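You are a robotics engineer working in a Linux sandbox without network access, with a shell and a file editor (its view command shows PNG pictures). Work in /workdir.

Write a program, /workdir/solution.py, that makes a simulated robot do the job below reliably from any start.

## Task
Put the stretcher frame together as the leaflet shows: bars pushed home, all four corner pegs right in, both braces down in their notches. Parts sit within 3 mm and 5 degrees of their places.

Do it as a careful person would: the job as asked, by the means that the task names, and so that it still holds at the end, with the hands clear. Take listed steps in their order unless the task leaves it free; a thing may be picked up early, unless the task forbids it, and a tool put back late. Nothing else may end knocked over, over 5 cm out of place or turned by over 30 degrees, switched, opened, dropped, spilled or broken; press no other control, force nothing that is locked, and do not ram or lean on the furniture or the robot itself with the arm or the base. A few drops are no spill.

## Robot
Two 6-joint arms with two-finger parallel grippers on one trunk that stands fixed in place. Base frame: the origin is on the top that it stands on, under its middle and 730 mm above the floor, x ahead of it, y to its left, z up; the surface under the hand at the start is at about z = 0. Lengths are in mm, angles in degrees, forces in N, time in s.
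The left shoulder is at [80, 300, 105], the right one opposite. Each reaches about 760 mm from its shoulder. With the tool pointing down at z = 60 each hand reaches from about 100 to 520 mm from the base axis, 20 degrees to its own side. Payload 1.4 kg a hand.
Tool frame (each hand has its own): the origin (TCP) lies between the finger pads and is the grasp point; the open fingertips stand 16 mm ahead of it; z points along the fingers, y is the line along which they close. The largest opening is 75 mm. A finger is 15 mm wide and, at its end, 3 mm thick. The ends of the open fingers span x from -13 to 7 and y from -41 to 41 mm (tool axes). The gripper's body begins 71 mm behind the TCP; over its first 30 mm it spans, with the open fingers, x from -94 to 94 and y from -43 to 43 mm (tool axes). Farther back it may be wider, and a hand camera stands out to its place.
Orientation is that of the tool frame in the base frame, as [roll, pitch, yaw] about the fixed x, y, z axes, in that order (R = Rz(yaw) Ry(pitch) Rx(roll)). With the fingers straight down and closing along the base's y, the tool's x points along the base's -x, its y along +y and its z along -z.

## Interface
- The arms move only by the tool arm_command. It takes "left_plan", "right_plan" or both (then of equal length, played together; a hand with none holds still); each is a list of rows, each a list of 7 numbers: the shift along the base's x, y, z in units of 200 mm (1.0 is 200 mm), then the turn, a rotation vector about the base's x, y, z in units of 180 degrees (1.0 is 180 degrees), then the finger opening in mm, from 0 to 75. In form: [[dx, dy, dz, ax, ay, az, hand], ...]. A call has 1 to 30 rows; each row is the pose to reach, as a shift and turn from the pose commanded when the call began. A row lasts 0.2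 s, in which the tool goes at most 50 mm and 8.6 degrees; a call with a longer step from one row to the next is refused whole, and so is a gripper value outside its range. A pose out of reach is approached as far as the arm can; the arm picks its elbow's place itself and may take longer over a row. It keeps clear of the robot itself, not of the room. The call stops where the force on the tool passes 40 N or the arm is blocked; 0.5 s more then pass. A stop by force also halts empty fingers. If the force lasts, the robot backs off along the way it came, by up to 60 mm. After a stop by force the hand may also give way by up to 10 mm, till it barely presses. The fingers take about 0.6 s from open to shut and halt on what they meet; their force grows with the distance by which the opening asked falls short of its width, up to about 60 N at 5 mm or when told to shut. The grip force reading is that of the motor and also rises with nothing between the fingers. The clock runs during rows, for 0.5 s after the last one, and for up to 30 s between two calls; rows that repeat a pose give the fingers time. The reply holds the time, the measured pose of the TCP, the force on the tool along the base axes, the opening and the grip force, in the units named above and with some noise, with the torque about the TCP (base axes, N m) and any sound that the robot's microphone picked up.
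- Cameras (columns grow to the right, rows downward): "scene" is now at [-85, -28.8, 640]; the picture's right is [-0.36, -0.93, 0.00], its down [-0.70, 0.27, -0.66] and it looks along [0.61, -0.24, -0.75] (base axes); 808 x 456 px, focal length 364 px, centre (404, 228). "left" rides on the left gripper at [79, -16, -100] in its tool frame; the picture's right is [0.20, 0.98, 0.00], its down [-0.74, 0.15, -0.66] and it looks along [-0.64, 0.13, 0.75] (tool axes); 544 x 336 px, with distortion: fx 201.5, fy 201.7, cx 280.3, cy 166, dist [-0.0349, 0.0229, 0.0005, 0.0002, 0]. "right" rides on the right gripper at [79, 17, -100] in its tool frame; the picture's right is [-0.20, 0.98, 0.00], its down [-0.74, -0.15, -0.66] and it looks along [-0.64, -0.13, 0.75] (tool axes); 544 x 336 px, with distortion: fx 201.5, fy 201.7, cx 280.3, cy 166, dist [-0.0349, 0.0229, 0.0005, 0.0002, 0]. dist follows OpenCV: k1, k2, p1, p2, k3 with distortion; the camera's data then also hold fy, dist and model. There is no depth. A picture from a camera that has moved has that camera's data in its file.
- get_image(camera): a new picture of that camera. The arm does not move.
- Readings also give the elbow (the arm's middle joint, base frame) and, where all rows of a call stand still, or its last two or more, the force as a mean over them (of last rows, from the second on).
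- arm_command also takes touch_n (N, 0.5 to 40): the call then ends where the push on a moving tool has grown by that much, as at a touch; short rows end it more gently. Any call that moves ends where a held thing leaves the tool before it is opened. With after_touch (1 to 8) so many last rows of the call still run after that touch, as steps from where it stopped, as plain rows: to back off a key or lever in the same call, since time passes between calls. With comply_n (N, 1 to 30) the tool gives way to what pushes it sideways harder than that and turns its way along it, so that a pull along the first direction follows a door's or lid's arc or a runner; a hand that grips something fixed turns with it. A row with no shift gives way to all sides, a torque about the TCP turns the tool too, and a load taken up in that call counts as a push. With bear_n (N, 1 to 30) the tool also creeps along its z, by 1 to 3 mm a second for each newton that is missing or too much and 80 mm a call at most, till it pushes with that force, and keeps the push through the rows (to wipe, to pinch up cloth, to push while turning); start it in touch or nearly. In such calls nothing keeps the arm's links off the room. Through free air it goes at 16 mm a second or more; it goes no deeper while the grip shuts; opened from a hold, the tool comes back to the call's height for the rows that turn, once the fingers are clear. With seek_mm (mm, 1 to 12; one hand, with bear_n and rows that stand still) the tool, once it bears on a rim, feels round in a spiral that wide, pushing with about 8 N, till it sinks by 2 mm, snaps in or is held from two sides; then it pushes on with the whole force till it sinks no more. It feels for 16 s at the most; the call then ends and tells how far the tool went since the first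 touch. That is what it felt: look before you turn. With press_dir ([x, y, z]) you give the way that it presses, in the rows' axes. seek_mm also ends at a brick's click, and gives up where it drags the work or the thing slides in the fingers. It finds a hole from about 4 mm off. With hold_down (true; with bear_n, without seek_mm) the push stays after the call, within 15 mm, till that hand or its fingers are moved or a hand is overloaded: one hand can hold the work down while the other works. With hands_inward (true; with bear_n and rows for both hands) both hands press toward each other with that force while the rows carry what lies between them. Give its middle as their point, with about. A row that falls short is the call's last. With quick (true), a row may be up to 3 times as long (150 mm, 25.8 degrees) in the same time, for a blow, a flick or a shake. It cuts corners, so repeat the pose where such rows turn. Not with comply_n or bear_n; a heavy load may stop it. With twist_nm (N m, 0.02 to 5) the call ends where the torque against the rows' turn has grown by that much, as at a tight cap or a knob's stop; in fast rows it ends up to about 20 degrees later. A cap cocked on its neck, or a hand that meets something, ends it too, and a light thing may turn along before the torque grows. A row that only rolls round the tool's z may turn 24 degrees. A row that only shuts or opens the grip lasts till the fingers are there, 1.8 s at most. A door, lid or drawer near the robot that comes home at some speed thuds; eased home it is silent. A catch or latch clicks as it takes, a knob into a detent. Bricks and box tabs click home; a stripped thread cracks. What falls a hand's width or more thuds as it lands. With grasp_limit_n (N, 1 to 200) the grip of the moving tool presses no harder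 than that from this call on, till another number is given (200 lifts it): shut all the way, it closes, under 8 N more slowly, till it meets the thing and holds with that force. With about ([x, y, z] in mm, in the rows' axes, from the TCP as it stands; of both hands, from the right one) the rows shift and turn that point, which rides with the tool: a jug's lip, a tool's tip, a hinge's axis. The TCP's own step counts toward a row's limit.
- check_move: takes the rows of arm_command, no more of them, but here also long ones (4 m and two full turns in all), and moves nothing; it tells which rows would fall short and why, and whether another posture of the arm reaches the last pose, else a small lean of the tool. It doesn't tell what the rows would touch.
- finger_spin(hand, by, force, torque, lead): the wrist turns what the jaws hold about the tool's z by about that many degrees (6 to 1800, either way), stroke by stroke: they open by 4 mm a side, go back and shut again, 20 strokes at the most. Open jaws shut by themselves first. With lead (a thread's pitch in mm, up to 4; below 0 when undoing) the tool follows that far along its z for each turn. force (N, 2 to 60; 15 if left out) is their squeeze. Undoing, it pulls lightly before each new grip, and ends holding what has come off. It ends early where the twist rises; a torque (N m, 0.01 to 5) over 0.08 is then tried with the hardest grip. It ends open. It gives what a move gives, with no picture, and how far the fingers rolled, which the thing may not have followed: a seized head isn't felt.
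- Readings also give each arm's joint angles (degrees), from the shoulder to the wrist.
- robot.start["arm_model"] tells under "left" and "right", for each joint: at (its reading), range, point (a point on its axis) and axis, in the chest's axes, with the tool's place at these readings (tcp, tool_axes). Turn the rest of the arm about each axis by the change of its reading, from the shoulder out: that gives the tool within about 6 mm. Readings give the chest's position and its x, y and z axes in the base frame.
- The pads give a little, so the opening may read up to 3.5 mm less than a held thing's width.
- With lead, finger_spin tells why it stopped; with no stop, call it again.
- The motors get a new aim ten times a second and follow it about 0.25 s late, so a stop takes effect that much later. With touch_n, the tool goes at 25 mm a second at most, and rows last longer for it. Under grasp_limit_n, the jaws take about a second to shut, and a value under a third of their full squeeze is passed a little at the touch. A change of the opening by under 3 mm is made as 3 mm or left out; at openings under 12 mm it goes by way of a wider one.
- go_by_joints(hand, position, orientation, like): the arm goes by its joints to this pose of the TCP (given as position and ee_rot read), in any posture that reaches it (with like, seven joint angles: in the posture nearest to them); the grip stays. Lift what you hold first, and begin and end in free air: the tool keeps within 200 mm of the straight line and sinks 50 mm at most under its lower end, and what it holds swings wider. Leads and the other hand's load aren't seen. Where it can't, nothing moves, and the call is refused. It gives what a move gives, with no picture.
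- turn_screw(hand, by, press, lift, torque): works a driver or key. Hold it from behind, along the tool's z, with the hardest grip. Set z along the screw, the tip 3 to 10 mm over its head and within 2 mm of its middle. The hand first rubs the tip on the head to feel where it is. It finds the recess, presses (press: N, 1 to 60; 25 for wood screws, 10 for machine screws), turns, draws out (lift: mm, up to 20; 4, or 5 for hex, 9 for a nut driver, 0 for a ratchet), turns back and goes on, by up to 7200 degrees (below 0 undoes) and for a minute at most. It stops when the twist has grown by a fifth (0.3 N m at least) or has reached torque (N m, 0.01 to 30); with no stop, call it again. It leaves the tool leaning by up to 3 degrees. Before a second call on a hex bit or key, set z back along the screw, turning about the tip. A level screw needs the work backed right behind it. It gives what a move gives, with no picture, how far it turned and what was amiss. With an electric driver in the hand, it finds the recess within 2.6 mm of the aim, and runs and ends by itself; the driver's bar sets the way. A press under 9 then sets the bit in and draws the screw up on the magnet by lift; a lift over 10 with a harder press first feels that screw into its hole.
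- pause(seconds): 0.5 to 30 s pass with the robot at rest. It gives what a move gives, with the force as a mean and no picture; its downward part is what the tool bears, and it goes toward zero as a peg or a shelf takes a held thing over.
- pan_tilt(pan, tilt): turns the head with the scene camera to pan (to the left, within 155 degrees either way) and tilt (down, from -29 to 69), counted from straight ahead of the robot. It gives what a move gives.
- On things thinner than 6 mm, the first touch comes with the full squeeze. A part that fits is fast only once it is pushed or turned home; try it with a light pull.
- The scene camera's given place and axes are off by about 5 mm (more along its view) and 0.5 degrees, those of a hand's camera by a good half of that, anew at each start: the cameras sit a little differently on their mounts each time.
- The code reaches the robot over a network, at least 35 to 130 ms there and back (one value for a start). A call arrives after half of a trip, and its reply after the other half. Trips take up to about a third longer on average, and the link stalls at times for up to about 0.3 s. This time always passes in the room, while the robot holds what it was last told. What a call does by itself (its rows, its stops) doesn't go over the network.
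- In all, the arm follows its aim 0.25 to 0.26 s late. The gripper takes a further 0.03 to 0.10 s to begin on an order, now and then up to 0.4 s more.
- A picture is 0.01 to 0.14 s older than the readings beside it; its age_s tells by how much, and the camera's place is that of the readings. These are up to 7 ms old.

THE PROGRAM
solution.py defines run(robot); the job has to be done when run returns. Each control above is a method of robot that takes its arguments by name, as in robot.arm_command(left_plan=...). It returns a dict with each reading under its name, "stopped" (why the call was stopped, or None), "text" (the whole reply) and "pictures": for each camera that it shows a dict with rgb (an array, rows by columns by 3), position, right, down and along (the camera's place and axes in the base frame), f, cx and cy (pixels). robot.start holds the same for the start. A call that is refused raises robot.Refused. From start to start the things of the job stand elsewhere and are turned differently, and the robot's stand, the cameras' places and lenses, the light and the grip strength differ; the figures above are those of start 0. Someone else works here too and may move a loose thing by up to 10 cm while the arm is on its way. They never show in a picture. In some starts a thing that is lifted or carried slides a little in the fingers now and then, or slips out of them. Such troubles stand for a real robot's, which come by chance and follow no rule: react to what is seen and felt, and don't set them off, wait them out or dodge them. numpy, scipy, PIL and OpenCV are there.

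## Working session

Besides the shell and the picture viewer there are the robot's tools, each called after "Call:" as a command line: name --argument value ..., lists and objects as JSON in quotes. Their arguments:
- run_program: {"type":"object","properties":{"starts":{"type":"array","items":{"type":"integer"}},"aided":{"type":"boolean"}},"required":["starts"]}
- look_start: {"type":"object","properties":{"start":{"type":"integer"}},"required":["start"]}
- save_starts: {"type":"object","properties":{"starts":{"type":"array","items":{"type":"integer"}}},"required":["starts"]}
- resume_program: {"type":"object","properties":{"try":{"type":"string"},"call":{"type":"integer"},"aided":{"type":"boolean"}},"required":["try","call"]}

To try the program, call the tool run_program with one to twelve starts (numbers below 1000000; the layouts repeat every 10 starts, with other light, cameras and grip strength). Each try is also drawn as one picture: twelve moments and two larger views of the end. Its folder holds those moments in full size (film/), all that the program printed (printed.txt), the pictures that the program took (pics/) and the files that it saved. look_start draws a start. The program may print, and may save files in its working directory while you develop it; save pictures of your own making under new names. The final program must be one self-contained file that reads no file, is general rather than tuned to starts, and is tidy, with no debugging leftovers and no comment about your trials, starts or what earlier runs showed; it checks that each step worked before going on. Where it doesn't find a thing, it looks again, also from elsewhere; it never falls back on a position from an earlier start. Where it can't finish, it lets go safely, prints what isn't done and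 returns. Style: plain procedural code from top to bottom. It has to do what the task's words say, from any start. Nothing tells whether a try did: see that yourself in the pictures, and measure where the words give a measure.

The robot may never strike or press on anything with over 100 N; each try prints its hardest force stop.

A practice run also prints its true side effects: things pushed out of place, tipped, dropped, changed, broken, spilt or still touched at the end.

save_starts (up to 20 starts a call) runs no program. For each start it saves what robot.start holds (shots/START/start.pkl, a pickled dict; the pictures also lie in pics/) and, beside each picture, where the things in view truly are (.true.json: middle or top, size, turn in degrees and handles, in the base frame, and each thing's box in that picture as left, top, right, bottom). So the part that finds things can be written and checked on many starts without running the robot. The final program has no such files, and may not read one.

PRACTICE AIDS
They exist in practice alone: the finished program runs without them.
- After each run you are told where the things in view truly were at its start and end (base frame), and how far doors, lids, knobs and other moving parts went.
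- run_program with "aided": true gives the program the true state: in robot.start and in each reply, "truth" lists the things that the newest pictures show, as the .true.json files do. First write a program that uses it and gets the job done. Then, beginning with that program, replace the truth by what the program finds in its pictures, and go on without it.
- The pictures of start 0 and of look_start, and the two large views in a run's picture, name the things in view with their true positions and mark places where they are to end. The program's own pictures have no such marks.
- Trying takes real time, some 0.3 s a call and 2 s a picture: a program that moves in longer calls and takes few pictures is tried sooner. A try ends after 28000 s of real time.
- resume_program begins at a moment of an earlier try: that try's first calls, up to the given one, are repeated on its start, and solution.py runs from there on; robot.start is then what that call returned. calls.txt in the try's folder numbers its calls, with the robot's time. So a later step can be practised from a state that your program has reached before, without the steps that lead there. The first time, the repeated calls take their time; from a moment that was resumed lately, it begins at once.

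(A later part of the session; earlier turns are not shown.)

```bash
cd /workdir && cat src/50_look.py src/60_hand.py
```

```text
# ---------------------------------------------------------------- keeping track of the parts

def spread_about(frame, spread, part):
    """A spread that is given in a frame's axes and about its origin, in the base's axes and about the part's origin."""
    change = np.kron(np.eye(2), frame[:3, :3])
    change[:3, 3:] = np.radians(np.cross(frame[:3, :3].T, part.pose[:3, 3] - frame[:3, 3])).T
    return change @ spread @ change.T


def unsettle(parts, mm, degrees):
    for part in parts:
        part.spread = part.spread + lying(mm, degrees)


def expect_parts(work, tool):
    """Sets where each part should be by now, and how unsure that is."""
    arm = work.arm
    for part in work.parts[1:]:
        if part.held:
            part.pose, part.spread = tool @ arm.in_hand, spread_about(tool, arm.play, part)
        elif part.seat:
            part.pose, part.spread, part.lost = part.seat[0].pose @ part.seat[1], spread_of(1, 1, .1, .3, .3, .01), part.seat[0].lost
        else:
            unsettle([part], .15, .06)


def hand_view(arm, picture, tool):
    view = make_view(picture, tool @ arm.mount)
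    hide_gripper(view, arm.mount, arm.opening)
    return view


def room_to_move(part, tool):
    """How a part may have moved unnoticed: in the fingers, up or down in its hole, or over the board."""
    if part.held:
        return spread_about(tool, spread_of(2.5, .3, 2.5, .5, 8, .5) if part.kind == "peg" else spread_of(5, .3, 4, .5, 5, .5), part)
    return spread_of(0, 0, 6, 2, 2, 0) if part.seat else lying(7, 3)


def look(work, *needed):
    """Fits the parts to a new picture of the hand's camera, and so learns where the hand truly is.

    Parts that don't match are first given more room to have moved, and then left out."""
    arm = work.arm
    picture, tool = arm.robot.get_image(camera=arm.hand)["pictures"][arm.hand], true_pose(arm)
    expect_parts(work, tool)
    parts = [part for part in work.parts if not part.lost]
    before = [(part, part.pose, part.spread) for part in parts]
    doubt, seen, astray = 2 * error_spread(arm) + spread_of(2, 2, 1.5, .6, .6, .6), tool, []
    for attempt in range(4):
        for part, where, spread in before:
            part.pose, part.spread = seen @ arm.in_hand if part.held else where, spread
        for part in astray:
            if attempt == 2:
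                part.spread = part.spread + room_to_move(part, seen)
            if attempt == 3:
                part.lost = not part.held and (part in needed or part.seen > 60 and part.share < .3)
        view = hand_view(arm, picture, seen)
        spread = fit(view, [part for part in parts if not part.lost], doubt, seen[:3, 3], ignored=astray if attempt == 3 else ())
        seen = view.camera @ inverse(arm.mount)
        DEBUG(work, view, parts, gap(seen, tool), picture)
        enough = lambda part: .8 if part in astray and attempt == 2 and part.kind == "peg" else .6
        astray = [part for part in parts[1:] if part.seen > 15 and part.share < enough(part) and (not part.seat or part in needed)]
        if not astray:
            break
    if sum(part.seen * part.share for part in parts if not part.held and not part.lost) < 40:
        raise Trouble("the hand's camera shows too little of what should be there")
    learn_error(arm, seen, spread)
    if arm.load:
        arm.in_hand = inverse(seen) @ arm.load.pose
    for part in needed:
        if part.lost:
            if part.seat and not part.seat[0].lost:
                part.seat = None
            raise Trouble(f"the {part.kind} isn't where it was")


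def post(work, bearing, reach=330, height=135):
    """The tool pointing down, high over the board, at this bearing from the arm's foot."""
    R = turn(Z, bearing)
    return pose(work.arm.points[0] * (1, 1, 0) + R @ (reach, 0, height), R @ DOWN)


def survey(work, attempt):
    """Pictures of the head's camera with the arm to one side and then to the other, so that one shows what the other hides.

    Later attempts turn the head, put the arm elsewhere and use the hand's camera too."""
    arm, views = work.arm, []
    if attempt:
        x, y, _ = work.board.pose[:3, 3]
        arm.robot.pan_tilt(pan=float(np.degrees(np.arctan2(y, x + 85)) + 12 * (-1) ** attempt), tilt=50.)
    for bearing in sorted([(-42, 42), (-30, 0, 55), (-55, -10, 30)][attempt % 3], reverse=bool(arm.q[0] > 0)):
        glide(arm, post(work, bearing), 30)
        views.append(scene_view(arm.robot, work.arms))
        if attempt and arm.learned and not arm.load:
            views.append(hand_view(arm, arm.robot.get_image(camera=arm.hand)["pictures"][arm.hand], true_pose(arm)))
    return views


def find_parts(work, kinds, attempt):
    """Searches the board for parts of these kinds; gives those that were found."""
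    views = survey(work, attempt)
    known = [part for part in work.parts if not part.lost and not part.held]
    for view in views:
        fit(view, [replace(part) for part in known], spread_of(5, 5, 6, .5, .5, .5), view.camera[:3, 3])
    found = [Part(kind, where, lying(4, 1.5)) for kind, where, shows in search(views, work.board, known[1:], kinds) if shows > .25]
    matches = np.zeros((len(found), 2))
    for view in views:
        fit(view, [replace(part) for part in known] + found, spread_of(.5, .5, .5, .05, .05, .05), view.camera[:3, 3], False)
        matches += np.reshape([(part.seen, part.seen * part.share) for part in found], (-1, 2))
        DEBUG(work, view, found, 0)
    for part in found:
        part.spread = lying(2.5, .8)
    return [part for part, (seen, matched) in zip(found, matches) if seen > 25 and matched > .6 * seen]


def find_lost(work):
    """Searches for the parts that weren't where they should be."""
    for attempt in range(4):
        lost = [part for part in work.parts if part.lost and part.kind != "peg"]
        if not lost:
            return
        if attempt == 3:
            raise Trouble(f"the {lost[0].kind} is nowhere to be seen")
        rise(work)
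        for found in find_parts(work, [part.kind for part in lost], attempt):
            part = min((part for part in lost if part.lost and part.kind == found.kind), key=lambda part: norm(part.pose[:3, 3] - found.pose[:3, 3]))
            off_from(found, part.pose)
            DEBUG_NOTE("found", NAME(work, part), xyy(part.pose), "->", xyy(found.pose))
            part.pose, part.spread, part.lost = found.pose, found.spread, False


# ---------------------------------------------------------------- taking, setting down and pushing

ROUGH, FINE = (1.5, 1.5, 1.2, 1, 1, 1), (.7, .7, .7, .5, .5, .3)
CLEAR = BOARD_TOP + 48  # what is this high passes over everything
HALF_TURN = pose(rotation=turn(Z, 180))
ELBOW_BENDS = (48, 36, 0)  # the straighter the elbow, the less finely the arm moves


def grasp_pose(along, tilt, tips):
    """The tool on a part, its camera toward the part's -x, leaning by `tilt`, with the fingertips `tips` over the part's underside."""
    R = turn(Y, -tilt) @ DOWN
    tip = FINGER[3:5] @ R.T
    return pose((along - tip[:, 0].mean(), 0, tips - tip[:, 2].min()), R)


def reach_to(arm, *poses, bend=0):
    """The least leeway that the joints have in these true poses, with the elbow bent by so much at least."""
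    least = np.inf
    for T in poses:
        q = joints_for_true(arm, T)
        least = min(least, leeway(arm, q) if q is None or q[2] > bend else -1)
        if least < 0:
            break
    return least


def can_carry(arm, pick, place, lift, bend):
    """Whether the tool reaches both poses and can cross from one to the other, `lift` higher, in a straight line."""
    over = lifted(pick, lift), lifted(place, lift)
    if reach_to(arm, pick, place, bend=bend) < 1.5 or reach_to(arm, *over) < 1.5:
        return False
    return straight_path(arm, joints_for_true(arm, over[0]), forward(arm, joints_for_true(arm, over[1]))[0], 60) is not None


def high_over(arm, tool):
    """The tool's pose lifted till it and its load pass over everything, or as far as the arm can."""
    points = place_of(tool, FINGER[3:5])
    if arm.load:
        points = np.vstack([points, place_of(tool @ arm.in_hand, SHAPES[arm.load.kind].edges[:, :3])])
    lifts = np.linspace(max(CLEAR - points[:, 2].min(), 0), 0, 17)
    return lifted(tool, next((mm for mm in lifts if reach_to(arm, lifted(tool, mm)) > 1), 0))


def rise(work):
    here = true_pose(work.arm)
    high = high_over(work.arm, here)
    if high[2, 3] > here[2, 3] + 4:
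        glide(work.arm, high, 4 if work.arm.load else 8)


def travel(work, goal, opening=None):
    """Rises, crosses over everything and stops over the goal."""
    rise(work)
    if opening is not None:
        work.arm.grip = float(opening)
    glide(work.arm, high_over(work.arm, goal), 25)


def servo(work, aim, needed, slack, point=(0, 0, 0)):
    """Brings the tool to the pose that `aim` gives for the parts as last seen; looks and corrects till it is within the slack."""
    arm = work.arm
    for _ in range(4):
        if norm(gap(aim(), true_pose(arm))[:3]) > 3:
            glide(arm, aim(), 6)
        q = joints_for_true(arm, aim(), arm.q)
        if q is not None:
            trim(arm, q, slack, point)
        look(work, *needed)
        miss = gap(aim() @ pose(point), true_pose(arm) @ pose(point)) / slack
        if max(norm(miss[:3]), norm(miss[3:])) < 1.3:
            return
    if norm(miss[:3] * slack[:3]) > 4:
        raise Trouble("the hand doesn't get to where it should")


def approach(work, aim, needed, opening, over, slack):
    """Brings the hand down to the pose that `aim` gives, with a stop `over` mm above it; the needed parts are watched on the way."""
    travel(work, aim(), opening)
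    look(work, *needed)
    servo(work, lambda: lifted(aim(), over), needed, ROUGH)
    glide(work.arm, lifted(aim(), over / 2), 5)
    look(work, *needed)
    servo(work, aim, needed, slack)


def pick_up(work, part, grasp):
    arm, (_, width, height) = work.arm, SIZES[part.kind]
    needed = [part.seat[0], part] if part.seat else [part]
    approach(work, lambda: part.pose @ grasp, needed, width + 22, height + 3, FINE if part.kind == "peg" else ROUGH)
    set_grip(arm, 0)
    if abs(arm.opening + 1.5 - width) > 4:
        grasped = arm.opening
        set_grip(arm, width + 22)
        part.lost = True
        raise Trouble(f"the fingers shut to {grasped} mm, not on the {part.kind}")
    arm.load, part.held, part.seat, arm.in_hand = part, True, None, inverse(true_pose(arm)) @ part.pose
    arm.play = spread_of(.3, .5, .3, .5, 1, .1) if part.kind == "peg" else spread_of(.4, .6, .1, .03, .3, .5)
    look(work)


def sink(work, mm):
    """Lowers the hand slowly and straight from where it is."""
    glide(work.arm, lifted(true_pose(work.arm), -mm), 1.5, False)


def ease(arm, poses):
    """Takes the tool through these true poses, one a row, in touch with the work."""
    path = [arm.q]
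    for T in poses:
        path.append(joints_for_true(arm, T, path[-1]))
        if path[-1] is None:
            raise Trouble("the arm is at the end of its reach")
    follow(arm, path[1:], False)


def wriggle(arm, goal, pivot, twist, rows=24):
    """Takes the tool slowly to a true pose, twisting about the upright through a point of it."""
    begin, poses = true_pose(arm), []
    for k in range(1, rows + 1):
        centre, fade = nudged(begin, gap(goal, begin) * min(1, 1.4 * k / rows)), min(1, k / 2, (rows - k) / 3)
        poses.append(nudged(centre, np.r_[0, 0, 0, fade * twist * np.sin(k * np.pi / 6) * Z], place_of(centre, pivot)))
    ease(arm, poses)


def work_in(arm, goal, pivot, twist):
    """Twists what the hand holds down into its seat, in strokes so short that it never presses hard; gives how high it stays."""
    above, stalls = lambda: true_pose(arm)[2, 3] - goal[2, 3], 0
    while stalls < 2 and (before := above()) > .3:
        wriggle(arm, lifted(goal, max(before - 5, -1.5)), pivot, twist)
        stalls = 0 if before - above() > .8 else stalls + 1
        DEBUG_STROKE(above(), arm.force)
    return above()


def let_go(work):
    """Stops pressing and opens the fingers off what they hold, which is taken to stand where it is."""
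    arm, part = work.arm, work.arm.load
    send(arm, [arm.motors], 1)
    part.pose, arm.way = true_pose(arm) @ arm.in_hand, np.zeros(6)
    arm.load, part.held = None, False
    set_grip(arm, SIZES[part.kind][1] + 16)


def lay_flat(part, height=BOARD_TOP):
    part.pose, part.spread = flat_pose(*part.pose[:2, 3], height, yaw_of(part.pose)), lying(1.5, .7)


def overlap(part, other, margin=0):
    """Whether the parts come within the margin of each other, seen from above."""
    length, width, _ = SIZES[other.kind]
    return covers(part, ground_grid(other.pose, length / 2 - 1, width / 2 - 1, 5), margin).any()


def fingers_fit(work, part, along):
    """Whether the open fingers find room beside the part."""
    half = SIZES[part.kind][1] / 2
    points = place_of(part.pose, [(along + x, s * (half + y), 0) for x in (-12, 0, 12) for y in (8, 17) for s in (-1, 1)])
    return not any(covers(other, points, 1).any() for other in work.parts[1:] if other is not part and not other.lost)


def plan_carry(work, part, goal, best, lift):
    """A grasp on the part, the nearer to `best` along it the better, and the way round in which it can then go to the goal; or None."""
    arm = work.arm
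    if part.held:
        ways = [way for way in (np.eye(4), HALF_TURN) if reach_to(arm, goal @ way @ inverse(arm.in_hand)) > 0]
        return (None, max(ways, key=lambda way: (goal @ way)[:3, 0] @ part.pose[:3, 0])) if ways else None
    end = min(SIZES[part.kind][0] / 2 - 35, 115) - 15 * (part.kind == "short bar")
    alongs = [s * a for a in np.linspace(26, end, 5) for s in (-1, 1)] + [best]
    options = sorted((abs(along - best) + 1.5 * abs(tilt) + 40 * rank, along, tilt, bend)
                     for along in alongs for tilt in range(-20, 41, 10) for rank, bend in enumerate(ELBOW_BENDS))
    for _, along, tilt, bend in options:
        for flip in (np.eye(4), HALF_TURN):
            grasp = flip @ grasp_pose(along, tilt, 2.5 if "brace" in part.kind else 4)
            for way in (flip, flip @ HALF_TURN):
                if fingers_fit(work, part, along * flip[0, 0]) and can_carry(arm, part.pose @ grasp, goal @ way @ grasp, lift, bend):
                    return grasp, way
    return None


def take(work, part, goal, best, lift):
    """Takes the part, unless it is in the hand; gives the way round in which it is to go to the goal."""
    plan = plan_carry(work, part, goal, best, lift)
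    if plan is None:
        raise Trouble(f"the hand can't take the {part.kind} to its place")
    if not part.held:
        pick_up(work, part, plan[0])
    return plan[1]


def bring(work, aim, needed):
    """Lifts the part in the hand and carries it over the pose that `aim` gives."""
    rise(work)
    look(work)
    travel(work, aim(0))
    look(work, *needed)


def set_down(work, goal, needed):
    """Sets the part in the hand down on the board, at the pose that `goal` gives."""
    arm, part = work.arm, work.arm.load
    aim = lambda mm: lifted(goal(), mm) @ inverse(arm.in_hand)
    bring(work, aim, needed)
    servo(work, lambda: aim(24), needed, ROUGH)
    servo(work, lambda: aim(3), needed, FINE, arm.in_hand[:3, 3])
    sink(work, part.pose[2, 3] - goal()[2, 3] + .5)
    let_go(work)
    lay_flat(part)
    rise(work)
    look(work, *needed, part)


def push_pose(tilt, tips, face):
    """The tool with the fingers' fronts against the plane x = 0, of a face this high, to push toward -x."""
    tool = grasp_pose(0, tilt, tips)
    front = place_of(tool, np.linspace(FINGER[2], FINGER[1], 60))
    return pose((-front[front[:, 2] <= face, 0].min(), 0, 0)) @ tool


def push(work, part, contact, distance, opening=70, tips=4, room=5):
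    """Slides a part by so far with the fingers' fronts; `contact` gives the pose on its face whose -x is the way to go."""
    arm = work.arm
    for tilt in range(0, 41, 5):
        tool = push_pose(tilt, tips, BAR_TOP)
        aim = lambda mm: contact() @ pose((-mm, 0, 0)) @ tool
        if reach_to(arm, lifted(aim(-room), BAR_TOP + 12 - tips), aim(-room), aim(distance)) > 1.5:
            break
    else:
        raise Trouble(f"the hand can't get behind the {part.kind}")
    approach(work, lambda: aim(-room), [part], opening, BAR_TOP + 3 - tips, (.8, .8, 1, .7, .7, .2))
    end, back, way = aim(distance), aim(distance - room), -contact()[:3, 0]
    glide(arm, end, 2.5, False)
    glide(arm, back, 3, False)
    part.pose = pose(max(distance - 2, 0) * way) @ part.pose
    rise(work)
```

```bash
cd /workdir && cat src/70_job.py src/80_run.py
```

```text
# ---------------------------------------------------------------- the frame as it stands
# The frame's axes are those of the first long bar: x along it, y toward the second one.

PEG_SOCKETS = (-75, -25, 25, 75)
TENON = 36  # how far a bar slides to get home


def bearing_of(arm, place):
    return np.degrees(np.arctan2(*(place - arm.points[0])[1::-1]))


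def home_of(work, part):
    return work.first.pose @ part.home


def off_from(part, goal):
    """The part's pose in the goal's frame; it is the same end for end, so the nearer way round is taken."""
    if part.pose[:3, 0] @ goal[:3, 0] < 0:
        part.pose = part.pose @ HALF_TURN
    return inverse(goal) @ part.pose


def off_home(work, part):
    return off_from(part, home_of(work, part))


def at_home(work, part, mm):
    off = off_home(work, part)
    return not part.lost and not part.held and norm(off[:3, 3]) < mm and norm(rotvec(off[:3, :3])) < 3


def peg_in(work, part, x):
    """The peg that stands in this hole of the part, or None."""
    return next((peg for peg in work.pegs if peg.seat and peg.seat[0] is part and peg.seat[1][0, 3] == x), None)


def pegged(work, bar, side):
    """Whether the corner of this long and this short bar has its peg right in."""
    peg = peg_in(work, bar, side.home[0, 3])
    return peg is not None and peg.seat[1][2, 3] == BAR_TOP


def joined(work, bar):
    return any(bar in corner and pegged(work, *corner) for corner in work.corners) or at_home(work, bar, 5)


def holes_of(work, bar, side):
    """The places of a corner's hole in the long bar and of that in the short bar's tenon, both at the height of the bars' top."""
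    return place_of(bar.pose, (side.home[0, 3], 0, BAR_TOP)), place_of(side.pose, (bar.home[1, 3] - SHORT_HOLE, 0, BAR_TOP))


def joint_gap(work, bar, side):
    """How far the tenon is out of the slot sideways, and how far its shoulder stands off."""
    top, tenon = holes_of(work, bar, side)
    return (tenon - top) @ work.first.pose[:3, :2] * np.sign((side.home[0, 3], SHORT_HOLE - bar.home[1, 3]))


def look_over(work, *needed):
    """Looks at the frame from two places above it."""
    for x in sorted((-50, 50), key=lambda x: norm(place_of(work.first.pose, (x, 0, 0)) - work.arm.read[:3, 3])):
        rise(work)
        work.arm.grip = 12.
        glide(work.arm, work.first.pose @ flat_pose(x, 45, 105, 90) @ pose(rotation=DOWN), 25)
        look(work, work.first, *needed)
    DEBUG_FRAME(work)


def look_along(work, *needed):
    """Looks along the line of the short bars' notches, between the open fingers."""
    arm = work.arm
    rise(work)
    arm.grip = 75.
    posts = [work.first.pose @ flat_pose(0, SHORT_HOLE, 95, yaw) @ pose((-80, -arm.mount[1, 3], 0), DOWN) for yaw in (0, 180)]
    glide(arm, max(posts, key=lambda post: reach_to(arm, post)), 25)
    look(work, *needed)
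    DEBUG_FRAME(work)


# ---------------------------------------------------------------- the bars

def carry(work, part, goal, needed, best=-26):
    """Takes a bar or brace to the pose on the board that `goal` gives."""
    tenons_in = part in work.bars[1:] and not part.held and any(overlap(part, bar) for bar in work.bars[:3] if bar is not part)
    way = take(work, part, goal(), best, 30)
    if tenons_in and part.pose[2, 3] < BOARD_TOP + 3:
        glide(work.arm, pose((TENON + 4) * work.first.pose[:3, 1]) @ true_pose(work.arm), 3, False)
    set_down(work, lambda: goal() @ way, needed)


def put_aside(work, part):
    """Lays a bar or brace across the board beside the frame, where there is room."""
    spots = [work.board.pose @ flat_pose(s * x, 0, BOARD_TOP, 90) for x in range(220, 411, 10) for s in (-1, 1)]
    others = [other for other in work.parts[1:] if other is not part and not other.lost]
    for margin in (30, 20, 8):
        for spot in sorted(spots, key=lambda spot: norm(spot[:3, 3] - part.pose[:3, 3])):
            if not any(overlap(replace(part, pose=spot), other, margin) for other in others) and plan_carry(work, part, spot, -26, 30):
                return carry(work, part, lambda: spot, [])
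    raise Trouble(f"there is no room to put the {part.kind} aside")


def make_room(work, part, *places):
    """Puts aside what lies loose where the part has to go."""
    for other in work.bars + work.braces:
        if other is not part and not joined(work, other) and any(overlap(replace(part, pose=place), other, 20) for place in places):
            if part.held:
                put_aside(work, part)
            put_aside(work, other)


def first_bar_spot(work):
    """Along the board's near edge, near enough for the arm to reach the second long bar's place."""
    foot = place_of(inverse(work.board.pose), work.arm.points[0])
    return work.board.pose @ flat_pose(0, np.clip(foot[1] - 215, 125, 154), BOARD_TOP, 180)


def first_bar_laid(work):
    off = off_from(work.first, first_bar_spot(work))
    in_place = abs(off[0, 3]) < 25 and abs(off[1, 3]) < 12 and abs(off[2, 3]) < 2 and abs(yaw_of(off)) < 5
    return not work.first.held and (in_place or any(joined(work, side) for side in work.sides))


def lay_first_bar(work):
    make_room(work, work.first, first_bar_spot(work))
    carry(work, work.first, lambda: first_bar_spot(work), [])


def push_side(work, bar, along, way, distance, opening):
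    """Pushes a short bar toward the frame's middle (way 1) or away from it (-1)."""
    side = -way * np.sign(bar.home[0, 3])
    square = lambda: pose(place_of(bar.pose, (along, side * BAR_HALF, 0)), home_of(work, bar)[:3, :3] @ turn(Z, side * 90))
    push(work, bar, square, distance, opening)
    unsettle(work.bars + work.braces, 1.5, .7)


def fit_short_bar(work, bar):
    """Lays the bar before its slot and slides it home by its notch; its far end is left a little wide, to meet the second long bar."""
    side = -np.sign(bar.home[0, 3])
    before_slot = lambda: home_of(work, bar) @ flat_pose(TENON + 6, side * 1.8, 0, side * .3)
    make_room(work, bar, home_of(work, bar), before_slot())
    for _ in range(6):
        off = off_home(work, bar)
        near, far = side * place_of(off, [(-SHORT_HOLE, 0, 0), (SHORT_HOLE, 0, 0)])[:, 1]
        lined_up = -.8 < near < 6 and abs(far - near) < 6 and -2 < off[0, 3] < TENON + 20 and abs(off[2, 3]) < 2
        if bar.held or not lined_up:
            carry(work, bar, before_slot, [work.first], -68)
            continue
        if off[0, 3] > 1.5:
            square = lambda: pose(place_of(bar.pose, (-NOTCH_HALF, 0, 0)), home_of(work, bar)[:3, :3] @ turn(Z, side * .3))
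            push(work, bar, square, off[0, 3] + 2, 20, NOTCH_FLOOR + 3, 2.8)
            unsettle([work.first, bar], 1.5, .6)
        elif far < .5:
            push_side(work, bar, 55, -1, 3 - far, 20)
        elif near + far > 5:
            push_side(work, bar, -30 if near > far else 30, 1, (near + far) / 2 - 1, 40)
        else:
            return
        look_over(work, bar)
    raise Trouble("a short bar doesn't go home in the first long bar")


def push_second_bar(work, distance):
    bar = work.second
    square = lambda: pose(place_of(bar.pose, (0, BAR_HALF, 0)), work.first.pose[:3, :3] @ turn(Z, 90))
    push(work, bar, square, distance)
    unsettle(work.bars + work.braces, 1.5, .5)


def fit_second_bar(work):
    """Lays the bar before both tenons and slides it onto them."""
    bar = work.second
    middle = lambda: np.mean([place_of(inverse(work.first.pose) @ side.pose, (SHORT_HOLE, 0, 0))[0] for side in work.sides])
    before_tenons = lambda: home_of(work, bar) @ pose((middle(), TENON + 5, 0))
    make_room(work, bar, home_of(work, bar), before_tenons())
    for _ in range(5):
        off = off_home(work, bar)
        lined_up = abs(off[0, 3] - middle()) < 4 and abs(yaw_of(off)) < 3 and -3 < off[1, 3] < TENON + 20 and abs(off[2, 3]) < 2
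        if bar.held or not lined_up:
            carry(work, bar, before_tenons, work.sides)
        elif off[1, 3] > 2:
            push_second_bar(work, off[1, 3] + 4)
            look_over(work, bar)
        else:
            return
    raise Trouble("the second long bar doesn't go home")


def close_joints(work, most_skew):
    """Pushes the bars together where a joint gapes, and the frame square."""
    for _ in range(5):
        wide, drawn = np.reshape([joint_gap(work, *corner) for corner in work.corners], (2, 2, 2)).T
        skew = off_home(work, work.second)[0, 3]
        DEBUG_NOTE("gaps", wide.ravel(), drawn.ravel(), round(skew, 1))
        if wide.max() > 1.2:
            near, far = wide[wide.max(1).argmax()]
            push_side(work, work.sides[wide.max(1).argmax()], np.clip(20 * (far - near), -30, 30), 1, max(near, far) + 2.5, 60)
        elif abs(skew) > most_skew:
            push_side(work, work.sides[int(skew > 0)], 58, 1, .8 * abs(skew) + 3, 20)
        elif drawn.max() > 1.2 or drawn.sum(1).max() > 1.5:
            push_second_bar(work, drawn.sum(1).max() + 4)
        else:
            return
        look_over(work)


# ---------------------------------------------------------------- the pegs

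def upright(arm, place):
    """The tool's pose that holds the peg in it upright at this place, the hand facing away from the arm's foot."""
    tool = inverse(arm.in_hand)
    return flat_pose(*place, bearing_of(arm, place) - np.degrees(np.arctan2(-tool[0, 1], tool[1, 1]))) @ tool


def take_peg(work, peg, hole):
    arm = work.arm
    for bend in ELBOW_BENDS:
        for tilt in range(15, 47, 3):
            at = lambda place: flat_pose(*place, bearing_of(arm, place)) @ grasp_pose(2, tilt, 2)
            if can_carry(arm, at(peg.pose[:3, 3]), at(hole), 36, bend):
                DEBUG_NOTE("peg tilt", tilt, bend)
                return pick_up(work, peg, inverse(peg.pose) @ at(peg.pose[:3, 3]))
    raise Trouble("a peg is out of reach")


def stand_peg(work, part, x, aside=lambda: 0):
    """Twists the peg in the hand into a hole of the part; `aside` gives how far the hole's depth lies off its mouth."""
    arm, peg, top = work.arm, work.arm.load, SIZES[part.kind][2]
    mouth = lambda: place_of(part.pose, (x, 0, top))
    aim = lambda mm: upright(arm, mouth() + mm * Z - PEG_TIP)
    tip = lambda: place_of(true_pose(arm) @ arm.in_hand, PEG_TIP) - mouth()
    entered = lambda: norm(tip()[:2]) < 6 and tip()[2] < -3.5
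    if norm(tip()[:2]) > 6:
        bring(work, aim, [part])
    for _ in range(6):
        if not entered():
            glide(arm, aim(5), 4)
            look(work, part)
            servo(work, lambda: aim(2.5), [part], (.6, .6, 1.2, 2, 2, 3), place_of(arm.in_hand, PEG_TIP))
            DEBUG_NOTE("hover", tip())
            sink(work, tip()[2] + 4.5)
            DEBUG_STROKE(tip()[2] + 19.3, arm.force)
        proud = work_in(arm, upright(arm, mouth() + aside() / 2), place_of(arm.in_hand, PEG_TIP), 9)
        DEBUG_NOTE("peg")
        if entered():
            break
    else:
        raise Trouble("a peg doesn't find its hole")
    let_go(work)
    peg.seat = (part, pose((x, 0, top + proud * (proud > 1.8))))
    unsettle(work.bars, 1, .4)
    rise(work)
    look(work, part, peg)
    proud = place_of(inverse(part.pose), peg.pose[:3, 3])[2] - top
    peg.seat = (part, pose((x, 0, top + proud * (proud > 1.8))))


def fit_peg(work, bar, side):
    if not work.arm.load:
        look_over(work)
        close_joints(work, 3)
        spare = [peg for peg in work.pegs if peg.seat and peg.seat[0] is work.holder]
        peg = peg_in(work, bar, side.home[0, 3]) or min(spare, key=lambda peg: norm(peg.pose[:2, 3] - work.arm.points[0, :2]), default=None)
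        if peg is None:
            raise Trouble("no peg is left in the holder")
        take_peg(work, peg, holes_of(work, bar, side)[0])
    stand_peg(work, bar, side.home[0, 3], lambda: np.diff(holes_of(work, bar, side), axis=0)[0])


# ---------------------------------------------------------------- the braces
# A brace goes in rolled, so that its low edge finds the notches and then pushes them into line with it.
# Its strokes are lists of: mm along, mm toward the low side, height of the low edge, roll, and the rows that the step lasts.

HOVER = (0, -4, 13, 9, 0)
ENTER = [HOVER, (0, -4, 4, 9, 7), (-3, -1, 3.5, 9, 4), (3, 2, 3, 9, 5), (-3, 5, 2.5, 9, 5), (3, 6, 1.5, 8, 5), (0, 4, 1, 7, 4)]
SEAT = [(0, 2, 1, 4, 0), (1.5, 1.5, -2, 1, 5), (-1.5, 0, -3.5, 0, 5), (0, 0, -3.5, 0, 3)]
LAP_LEAD = 7  # the long brace enters this far short of its place, so that its full depth pushes the short brace's lap into line


def brace_goal(work, brace):
    """Where a brace has to go: on the line between its two notches, with its lap where the other brace crosses."""
    short = brace.kind == "short brace"
    a, b = (bar.pose[:3, 3] for bar in ((work.first, work.second) if short else work.sides))
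    line = flat_pose(*(a + b)[:2] / 2, BOARD_TOP + BRACE_SEAT, np.degrees(np.arctan2(b[1] - a[1], b[0] - a[0])))
    crossing = place_of(inverse(line), [part.pose[:3, 3] for part in (work.sides if short else work.braces[:1])]).mean(0)
    return line @ pose((crossing[0], 0, 0))


def brace_miss(work, brace):
    """How far each end of a brace is off its place: along, across and up."""
    ends = np.outer((-1, 1), (SIZES[brace.kind][0] / 2 - 18, 0, 0))
    return place_of(off_from(replace(brace), brace_goal(work, brace)), ends) - ends


def brace_down(work, brace):
    slack = (2.5 if brace.kind == "short brace" else 6, 2.2, 2.5)
    return not brace.held and not brace.lost and (np.abs(brace_miss(work, brace)) < slack).all()


def rolled(goal, side, along, across, height, roll, *_):
    """A brace's pose that is so far off its goal, and rolled about its lower edge on this side."""
    edge = pose((0, side * BRACE_HALF, 0))
    return goal @ pose((along, side * across, height)) @ edge @ pose(rotation=turn(X, -side * roll)) @ inverse(edge)


def stroke(arm, goal, side, steps):
    """Takes the brace in the hand through these steps; gives how high its low edge then stands."""
    rows = np.vstack([np.linspace(a, b, b[-1] + 1)[1:] for a, b in zip(steps, steps[1:])])
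    ease(arm, [rolled(goal, side, *row) @ inverse(arm.in_hand) for row in rows])
    DEBUG_STROKE(place_of(inverse(goal) @ true_pose(arm) @ arm.in_hand, (0, side * BRACE_HALF, 0))[2], (0, 0, (inverse(goal) @ true_pose(arm) @ arm.in_hand)[0, 3]))
    return place_of(inverse(goal) @ true_pose(arm) @ arm.in_hand, (0, side * BRACE_HALF, 0))[2]


def seek_lap(arm, goal, side):
    """Slides the long brace to and fro on the short one; tells whether its lap has dropped over it."""
    step = (-LAP_LEAD, 1, -1, 2, 5)
    rest = stroke(arm, goal, side, [np.subtract(ENTER[-1], (LAP_LEAD, 0, 0, 0, 0)), step])
    for along in (-3, 0, 3, 6, 9, 12, 3, -1, -4, -7, -10) if rest < 7.5 else ():
        step, before = (along, .5, rest - 3.3, 2, 4), step
        if stroke(arm, goal, side, [before, step]) < rest - 1.4:
            return True
    return False


def sink_brace(work, brace, way, side):
    """One try at bringing the brace in the hand down into its notches."""
    arm, lead = work.arm, pose((-LAP_LEAD * (brace.kind == "long brace"), 0, 0))
    hover = lambda mm: lifted(rolled(brace_goal(work, brace) @ way @ lead, side, *HOVER), mm) @ inverse(arm.in_hand)
    glide(arm, hover(3), 4)
    look(work)
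    servo(work, lambda: hover(0), [], (1.3, 1.3, 1.5, 1, .6, .45), arm.in_hand[:3, 3])
    goal = brace_goal(work, brace) @ way
    DEBUG_NOTE("hover", side, (place_of(inverse(rolled(goal @ lead, side, *HOVER)) @ brace.pose, [(-110, 0, 0), (110, 0, 0)]) - [(-110, 0, 0), (110, 0, 0)]).ravel())
    stroke(arm, goal @ lead, side, ENTER)
    entered = brace.kind == "short brace" or seek_lap(arm, goal, side)
    if entered:
        dragged = lambda: pose((true_pose(arm) @ arm.in_hand - goal)[:3, 3] * (1, 1, 0))
        stroke(arm, dragged() @ goal if lead[0, 3] else goal, side, SEAT)
        for part in work.bars + work.braces[:work.braces.index(brace)]:
            part.pose = dragged() @ part.pose
    unsettle(work.bars + work.braces, 2.5, .7)
    look(work)
    DEBUG_NOTE(brace.kind, entered, brace_miss(work, brace).ravel(), 'frame moved', xyy(inverse(goal) @ brace_goal(work, brace) @ way))
    return brace_miss(work, brace)[:, 2].mean() < (3 if entered else 1.5)


def leave_brace(work, brace):
    """Lets go of a brace in its notches, and looks how high it lies."""
    let_go(work)
    lay_flat(brace, BOARD_TOP + BRACE_SEAT)
    brace.spread = spread_about(brace.pose, spread_of(1.5, .8, 3, 1, 1.2, .4), brace)
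    look_over(work, brace)
    DEBUG_NOTE("front", brace_miss(work, brace).ravel(), 'lap', brace_miss(work, work.braces[0])[0, 0].round(2))
    look_along(work, brace)
    DEBUG_NOTE("side", brace_miss(work, brace).ravel(), 'lap', brace_miss(work, work.braces[0])[0, 0].round(2))
    if brace_down(work, brace):
        lay_flat(brace, BOARD_TOP + BRACE_SEAT)


def fit_brace(work, brace):
    arm = work.arm
    if not brace.held:
        look_over(work)
        close_joints(work, 1.8)
        if brace.kind == "short brace" and overlap(work.braces[1], replace(brace, pose=home_of(work, brace))):
            put_aside(work, work.braces[1])
    way = take(work, brace, brace_goal(work, brace), -32 if brace.kind == "long brace" else -45, 40)
    hover = lambda side: rolled(brace_goal(work, brace) @ way, side, *HOVER) @ inverse(arm.in_hand)
    lap = (inverse(brace_goal(work, brace) @ way) @ work.braces[0].pose)[1, 3]
    sides = sorted((-1, 1), key=lambda side: (reach_to(arm, hover(side), bend=40) < 2, side * lap))
    bring(work, lambda mm: hover(sides[0]), [])
    for side in sides + sides:
        if reach_to(arm, hover(side)) > 1:
            if sink_brace(work, brace, way, side):
                return leave_brace(work, brace)
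            sink(work, -7)
    put_aside(work, brace)
    raise Trouble(f"the {brace.kind} doesn't go down")


def true_up(work):
    look_over(work)
    close_joints(work, 1.2)


# ---------------------------------------------------------------- the job

def sight_board(robot, arms):
    for pan in (None, -30., 0., -60., 30., 60.):
        if pan is not None:
            robot.pan_tilt(pan=pan, tilt=48.)
        board = find_board(scene_view(robot, arms))
        if board:
            board.spread = lying(0, 0)
            return board
    raise Trouble("the work board is nowhere to be seen")


def start_work(robot):
    """Finds the board and the parts, and gives each part its place in the frame."""
    arms = [new_arm(robot, hand) for hand in ("left", "right")]
    board = sight_board(robot, arms)
    arm = min(arms, key=lambda a: norm(a.points[0] - board.pose[:3, 3]))
    arm.mount = fit_mount(robot.start["pictures"][arm.hand], arm.mount, arm.opening)
    work = SimpleNamespace(arm=arm, arms=arms, board=board, parts=[board])
    take_up_aim(arm)
    missing = ["long bar", "long bar", "short bar", "short bar", "long brace", "short brace", "holder"]
    for attempt in range(6):
        for part in find_parts(work, missing, attempt):
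            work.parts.append(part)
            missing.remove(part.kind)
        if not missing:
            break
    else:
        raise Trouble(f"the {missing[0]} is nowhere to be seen")
    of_kind = lambda kind: [part for part in work.parts if part.kind == kind]
    work.first, work.second = sorted(of_kind("long bar"), key=lambda bar: norm(bar.pose[:3, 3] - first_bar_spot(work)[:3, 3]))
    work.sides = sorted(of_kind("short bar"), key=lambda bar: -place_of(inverse(board.pose), bar.pose[:3, 3])[0])
    work.bars, work.braces, work.holder = [work.first, *work.sides, work.second], of_kind("short brace") + of_kind("long brace"), of_kind("holder")[0]
    work.corners = [(bar, side) for bar in (work.first, work.second) for side in work.sides]
    homes = [(0, 0, 0, 0), (-LONG_HOLE, SHORT_HOLE, 0, 90), (LONG_HOLE, SHORT_HOLE, 0, 90), (0, 2 * SHORT_HOLE, 0, 0),
             (0, SHORT_HOLE, BRACE_SEAT, 90), (0, SHORT_HOLE, BRACE_SEAT, 0)]
    for part, home in zip(work.bars + work.braces, homes):
        part.home = flat_pose(*home)
    sockets = [pose((x, 0, HOLDER_TOP)) for x in PEG_SOCKETS]
    work.pegs = [Part("peg", work.holder.pose @ socket, lying(1, 0), seat=(work.holder, socket)) for socket in sockets]
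    work.parts += work.pegs
    return work


def get_bearings(work):
    """Sweeps the hand's camera over the board, to learn how far the arm's readings are off."""
    for bearing, reach in ((42, 330), (15, 270), (-15, 270), (-42, 330))[::1 if work.arm.q[0] > 0 else -1]:
        glide(work.arm, post(work, bearing, reach), 30)
        look(work)


def steps_left(work):
    """The leaflet's steps that aren't done, in their order: what is amiss, the parts that the hand may hold for it, and the step."""
    steps = [] if first_bar_laid(work) else [("the first long bar isn't laid out", [work.first], lay_first_bar)]
    steps += [("a short bar isn't home", [bar], fit_short_bar, bar) for bar in work.sides if not joined(work, bar)]
    if not joined(work, work.second):
        steps.append(("the second long bar isn't home", [work.second], fit_second_bar))
    steps += [("a corner peg isn't in", work.pegs, fit_peg, *corner) for corner in work.corners if not pegged(work, *corner)]
    steps += [(f"the {brace.kind} isn't down", [brace], fit_brace, brace) for brace in work.braces if not brace_down(work, brace)]
    if not steps and not (at_home(work, work.second, 1.8) and all(at_home(work, part, 2.5) for part in work.sides + work.braces)):
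        steps.append(("the frame isn't square", [], true_up))
    return steps


def empty_hand(work):
    if work.arm.load in work.pegs:
        stand_peg(work, work.holder, next(x for x in PEG_SOCKETS if not peg_in(work, work.holder, x)))
    elif work.arm.load:
        put_aside(work, work.arm.load)


def recover(work):
    """After a mishap: backs off and looks for what has gone astray."""
    rise(work)
    take_up_aim(work.arm)
    find_lost(work)
    if not work.arm.load:
        get_bearings(work)


def assemble(work, mishaps):
    shaken = False
    for _ in range(40):
        try:
            if shaken:
                recover(work)
            elif not work.arm.learned:
                get_bearings(work)
            shaken = False
            find_lost(work)
            if not (steps := steps_left(work)):
                return
            DEBUG_STEP(work, steps[0][0])
            _, may_hold, step, *parts = steps[0]
            if work.arm.load not in may_hold:
                empty_hand(work)
            step(work, *parts)
        except (Trouble, work.arm.robot.Refused) as trouble:
            print("Trouble:", trouble)
            shaken, mishaps = True, mishaps - 1
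            if mishaps < 0:
                return


def stand_back(work):
    """Leaves the hand empty and high above the board's side."""
    arm = work.arm
    for last_resort in (False, True):
        try:
            if not last_resort:
                empty_hand(work)
            elif arm.load:
                sink(work, place_of(true_pose(arm) @ arm.in_hand, SHAPES[arm.load.kind].edges[:, :3])[:, 2].min() - BOARD_TOP - BAR_TOP)
                let_go(work)
            rise(work)
            glide(arm, post(work, -42, height=150), 25)
            return
        except (Trouble, arm.robot.Refused) as trouble:
            print("Trouble:", trouble)


def run(robot):
    try:
        work = start_work(robot)
    except (Trouble, robot.Refused) as trouble:
        print(f"Nothing is done: {trouble}.")
        return
    assemble(work, mishaps=12)
    stand_back(work)
    left = [amiss for amiss, *_ in steps_left(work)]
    print(f"Not done: {'; '.join(left)}." if left else "The frame is together.")
```

```bash
cd /workdir && cat dev/dbg.py dev/e4.py dev/e5.py; ls runs | tail -20; ls runs/024*start49 | head -30; ls dev
```

```text
import pickle, os, copy
np.set_printoptions(precision=1,suppress=True,linewidth=220)
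class Log:
    def __init__(s, robot):
        s.r=robot; s.start=robot.start; s.Refused=robot.Refused; s.f=open('log.pkl','wb'); Log.n=0
        pickle.dump(('start',{},robot.start),s.f); s.f.flush()
    def __getattr__(s,name):
        def call(**kw):
            r=getattr(s.r,name)(**kw); Log.n+=1
            pickle.dump((name,kw,{k:v for k,v in r.items() if k!='pictures' or kw.get('camera')=='scene'}),s.f); s.f.flush()
            return r
        return call
def overlay(view,s=2):
    im=cv2.resize(view.rgb.astype(np.uint8)[:,:,::-1],None,fx=s,fy=s,interpolation=cv2.INTER_CUBIC)
    if hasattr(view,'debug'):
        samples,offsets,match,motion,step,good=view.debug
        px=samples.pixels+samples.normals*(motion@step)[:,None]
        for p,g,w in zip(px,good,samples.weight):
            cv2.circle(im,tuple(np.round(((p+.5)*s-.5)*8).astype(int)),7,((0,200,0) if w>.5 else (200,200,0)) if g else (0,0,255),-1,cv2.LINE_AA,3)
    return im
def NAME(work,p):
    if not hasattr(work,'pegs'): return p.kind
    for n,q in zip(['A','S0','S1','B','sb','lb','h','p0','p1','p2','p3','bd'],work.bars+work.braces+[work.holder]+work.pegs+[work.board]):
        if q is p: return n
    return p.kind
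def DEBUG(work,view,parts,d,picture=None):
    arm=work.arm
    if picture is not None:
        with open('looks.pkl','ab') as f: pickle.dump((Log.n,{**picture,'rgb':cv2.imencode('.jpg',picture['rgb'],[1,97])[1]},view.camera,[{**vars(p),'seat':None,'name':NAME(work,p)} for p in parts],arm.mount,arm.opening,d,error_spread(arm)),f)
    os.makedirs('ov',exist_ok=True)
    cv2.imwrite(f'ov/{Log.n:04d}.jpg',overlay(view),[1,85])
    with open('looks.txt','a') as f: print(f'  [{Log.n}] look',d,' '.join(f'{NAME(work,p)}:{p.seen:.0f}/{p.share:.1f}' for p in parts if p.seen>12),file=f)
def xyy(T): return np.r_[T[:2,3],yaw_of(T)]
def DEBUG_FRAME(work):
    print('frame A',xyy(work.first.pose),*[f'{NAME(work,p)} {xyy(o).round(2).tolist()}' for p in work.bars[1:]+work.braces for o in [off_home(work,p)] if norm(o[:3,3])<70])
_print=print; LOUD=False
def print(*a,**k):
    if 'file' in k: return _print(*a,**k)
    if str(a[0]).startswith(('Trouble','Not','The frame','found')) or LOUD: _print(f'[{Log.n}]',*a)
    with open('looks.txt','a') as f: _print(f'[{Log.n}]',*a,file=f)
def SAVE(work,name):
    robots=[a.robot for a in work.arms]
    for a in work.arms: a.robot=None
    ids={id(p):i for i,p in enumerate(work.parts)}
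    class P(pickle.Pickler):
        def persistent_id(s,o): return ids.get(id(o))
    with open(f'ck_{name}.pkl','wb') as f:
        pickle.dump(len(ids),f); P(f).dump((Log.n,work,[vars(p) for p in work.parts]))
    for a,r in zip(work.arms,robots): a.robot=r
def LOAD(robot,path):
    f=open(path,'rb'); parts=[Part(None,None,None) for _ in range(pickle.load(f))]
    class U(pickle.Unpickler):
        def persistent_load(s,i): return parts[i]
    Log.n,work,fields=U(f).load()
    for p,v in zip(parts,fields): vars(p).update(v)
    for a in work.arms: a.robot=robot
    return work
def DEBUG_TRIM(arm,step,way,aim):
    with open('trims.pkl','ab') as f: pickle.dump((Log.n,arm.q,arm.aim,arm.way,arm.taken_up,arm.lag.copy(),step,aim),f)
STROKES=[]
def DEBUG_STROKE(h,f): STROKES.append(f'{h:.1f}({f[2]:.0f})')
def DEBUG_NOTE(*a):
    print(*a,*STROKES); STROKES.clear()
def DEBUG_STEP(work,name):
    with open('looks.txt','a') as f: _print(f'[{Log.n}] STEP',name,file=f)
    SAVE(work,str(Log.n))

_run=run
class Capped(Log):
    def __getattr__(s,name):
        call=Log.__getattr__(s,name)
        def c(**kw):
            r=call(**kw)
            if r.get('time',0)>2300: raise SystemExit('time cap')
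            return r
        return c
def run(robot):
    robot=Capped(robot); _run(robot); robot.get_image(camera='scene')

CK='__CK__'
LOUD=True
def run(robot):
    robot=Log(robot); work=LOAD(robot,CK)
    assemble(work, mishaps=1)
    print('left',[s[0] for s in steps_left(work)]); robot.get_image(camera='scene')
019_start32
019_start33
019_start35
019_start37
020_start31
021_start31
022_start31
023_start31
024_start40
024_start41
024_start42
024_start43
024_start44
024_start45
024_start46
024_start47
024_start48
024_start49
024_start52
024_start55
calls.txt
ck_16.pkl
ck_165.pkl
ck_241.pkl
ck_69.pkl
film
film.png
log.pkl
looks.pkl
looks.txt
ov
pics
printed.txt
solution.py
crop.py
dbg.py
dv.py
e1.py
e2.py
e3.py
e4.py
e5.py
e6.py
e7.py
grid.py
kin.py
logw.py
mont.py
replay.py
t1.py
t10.py
t11.py
t12.py
t13.py
t14.py
t15.py
t16.py
t17.py
t18.py
t19.py
t2.py
t20.py
t21.py
t22.py
t23.py
t24.py
t25.py
t26.py
t27.py
t28.py
t3.py
t4.py
t5.py
t6.py
t7.py
t7a.py
t8.py
t9.py
x1.py
x2.py
x3.py
zoom.py
```

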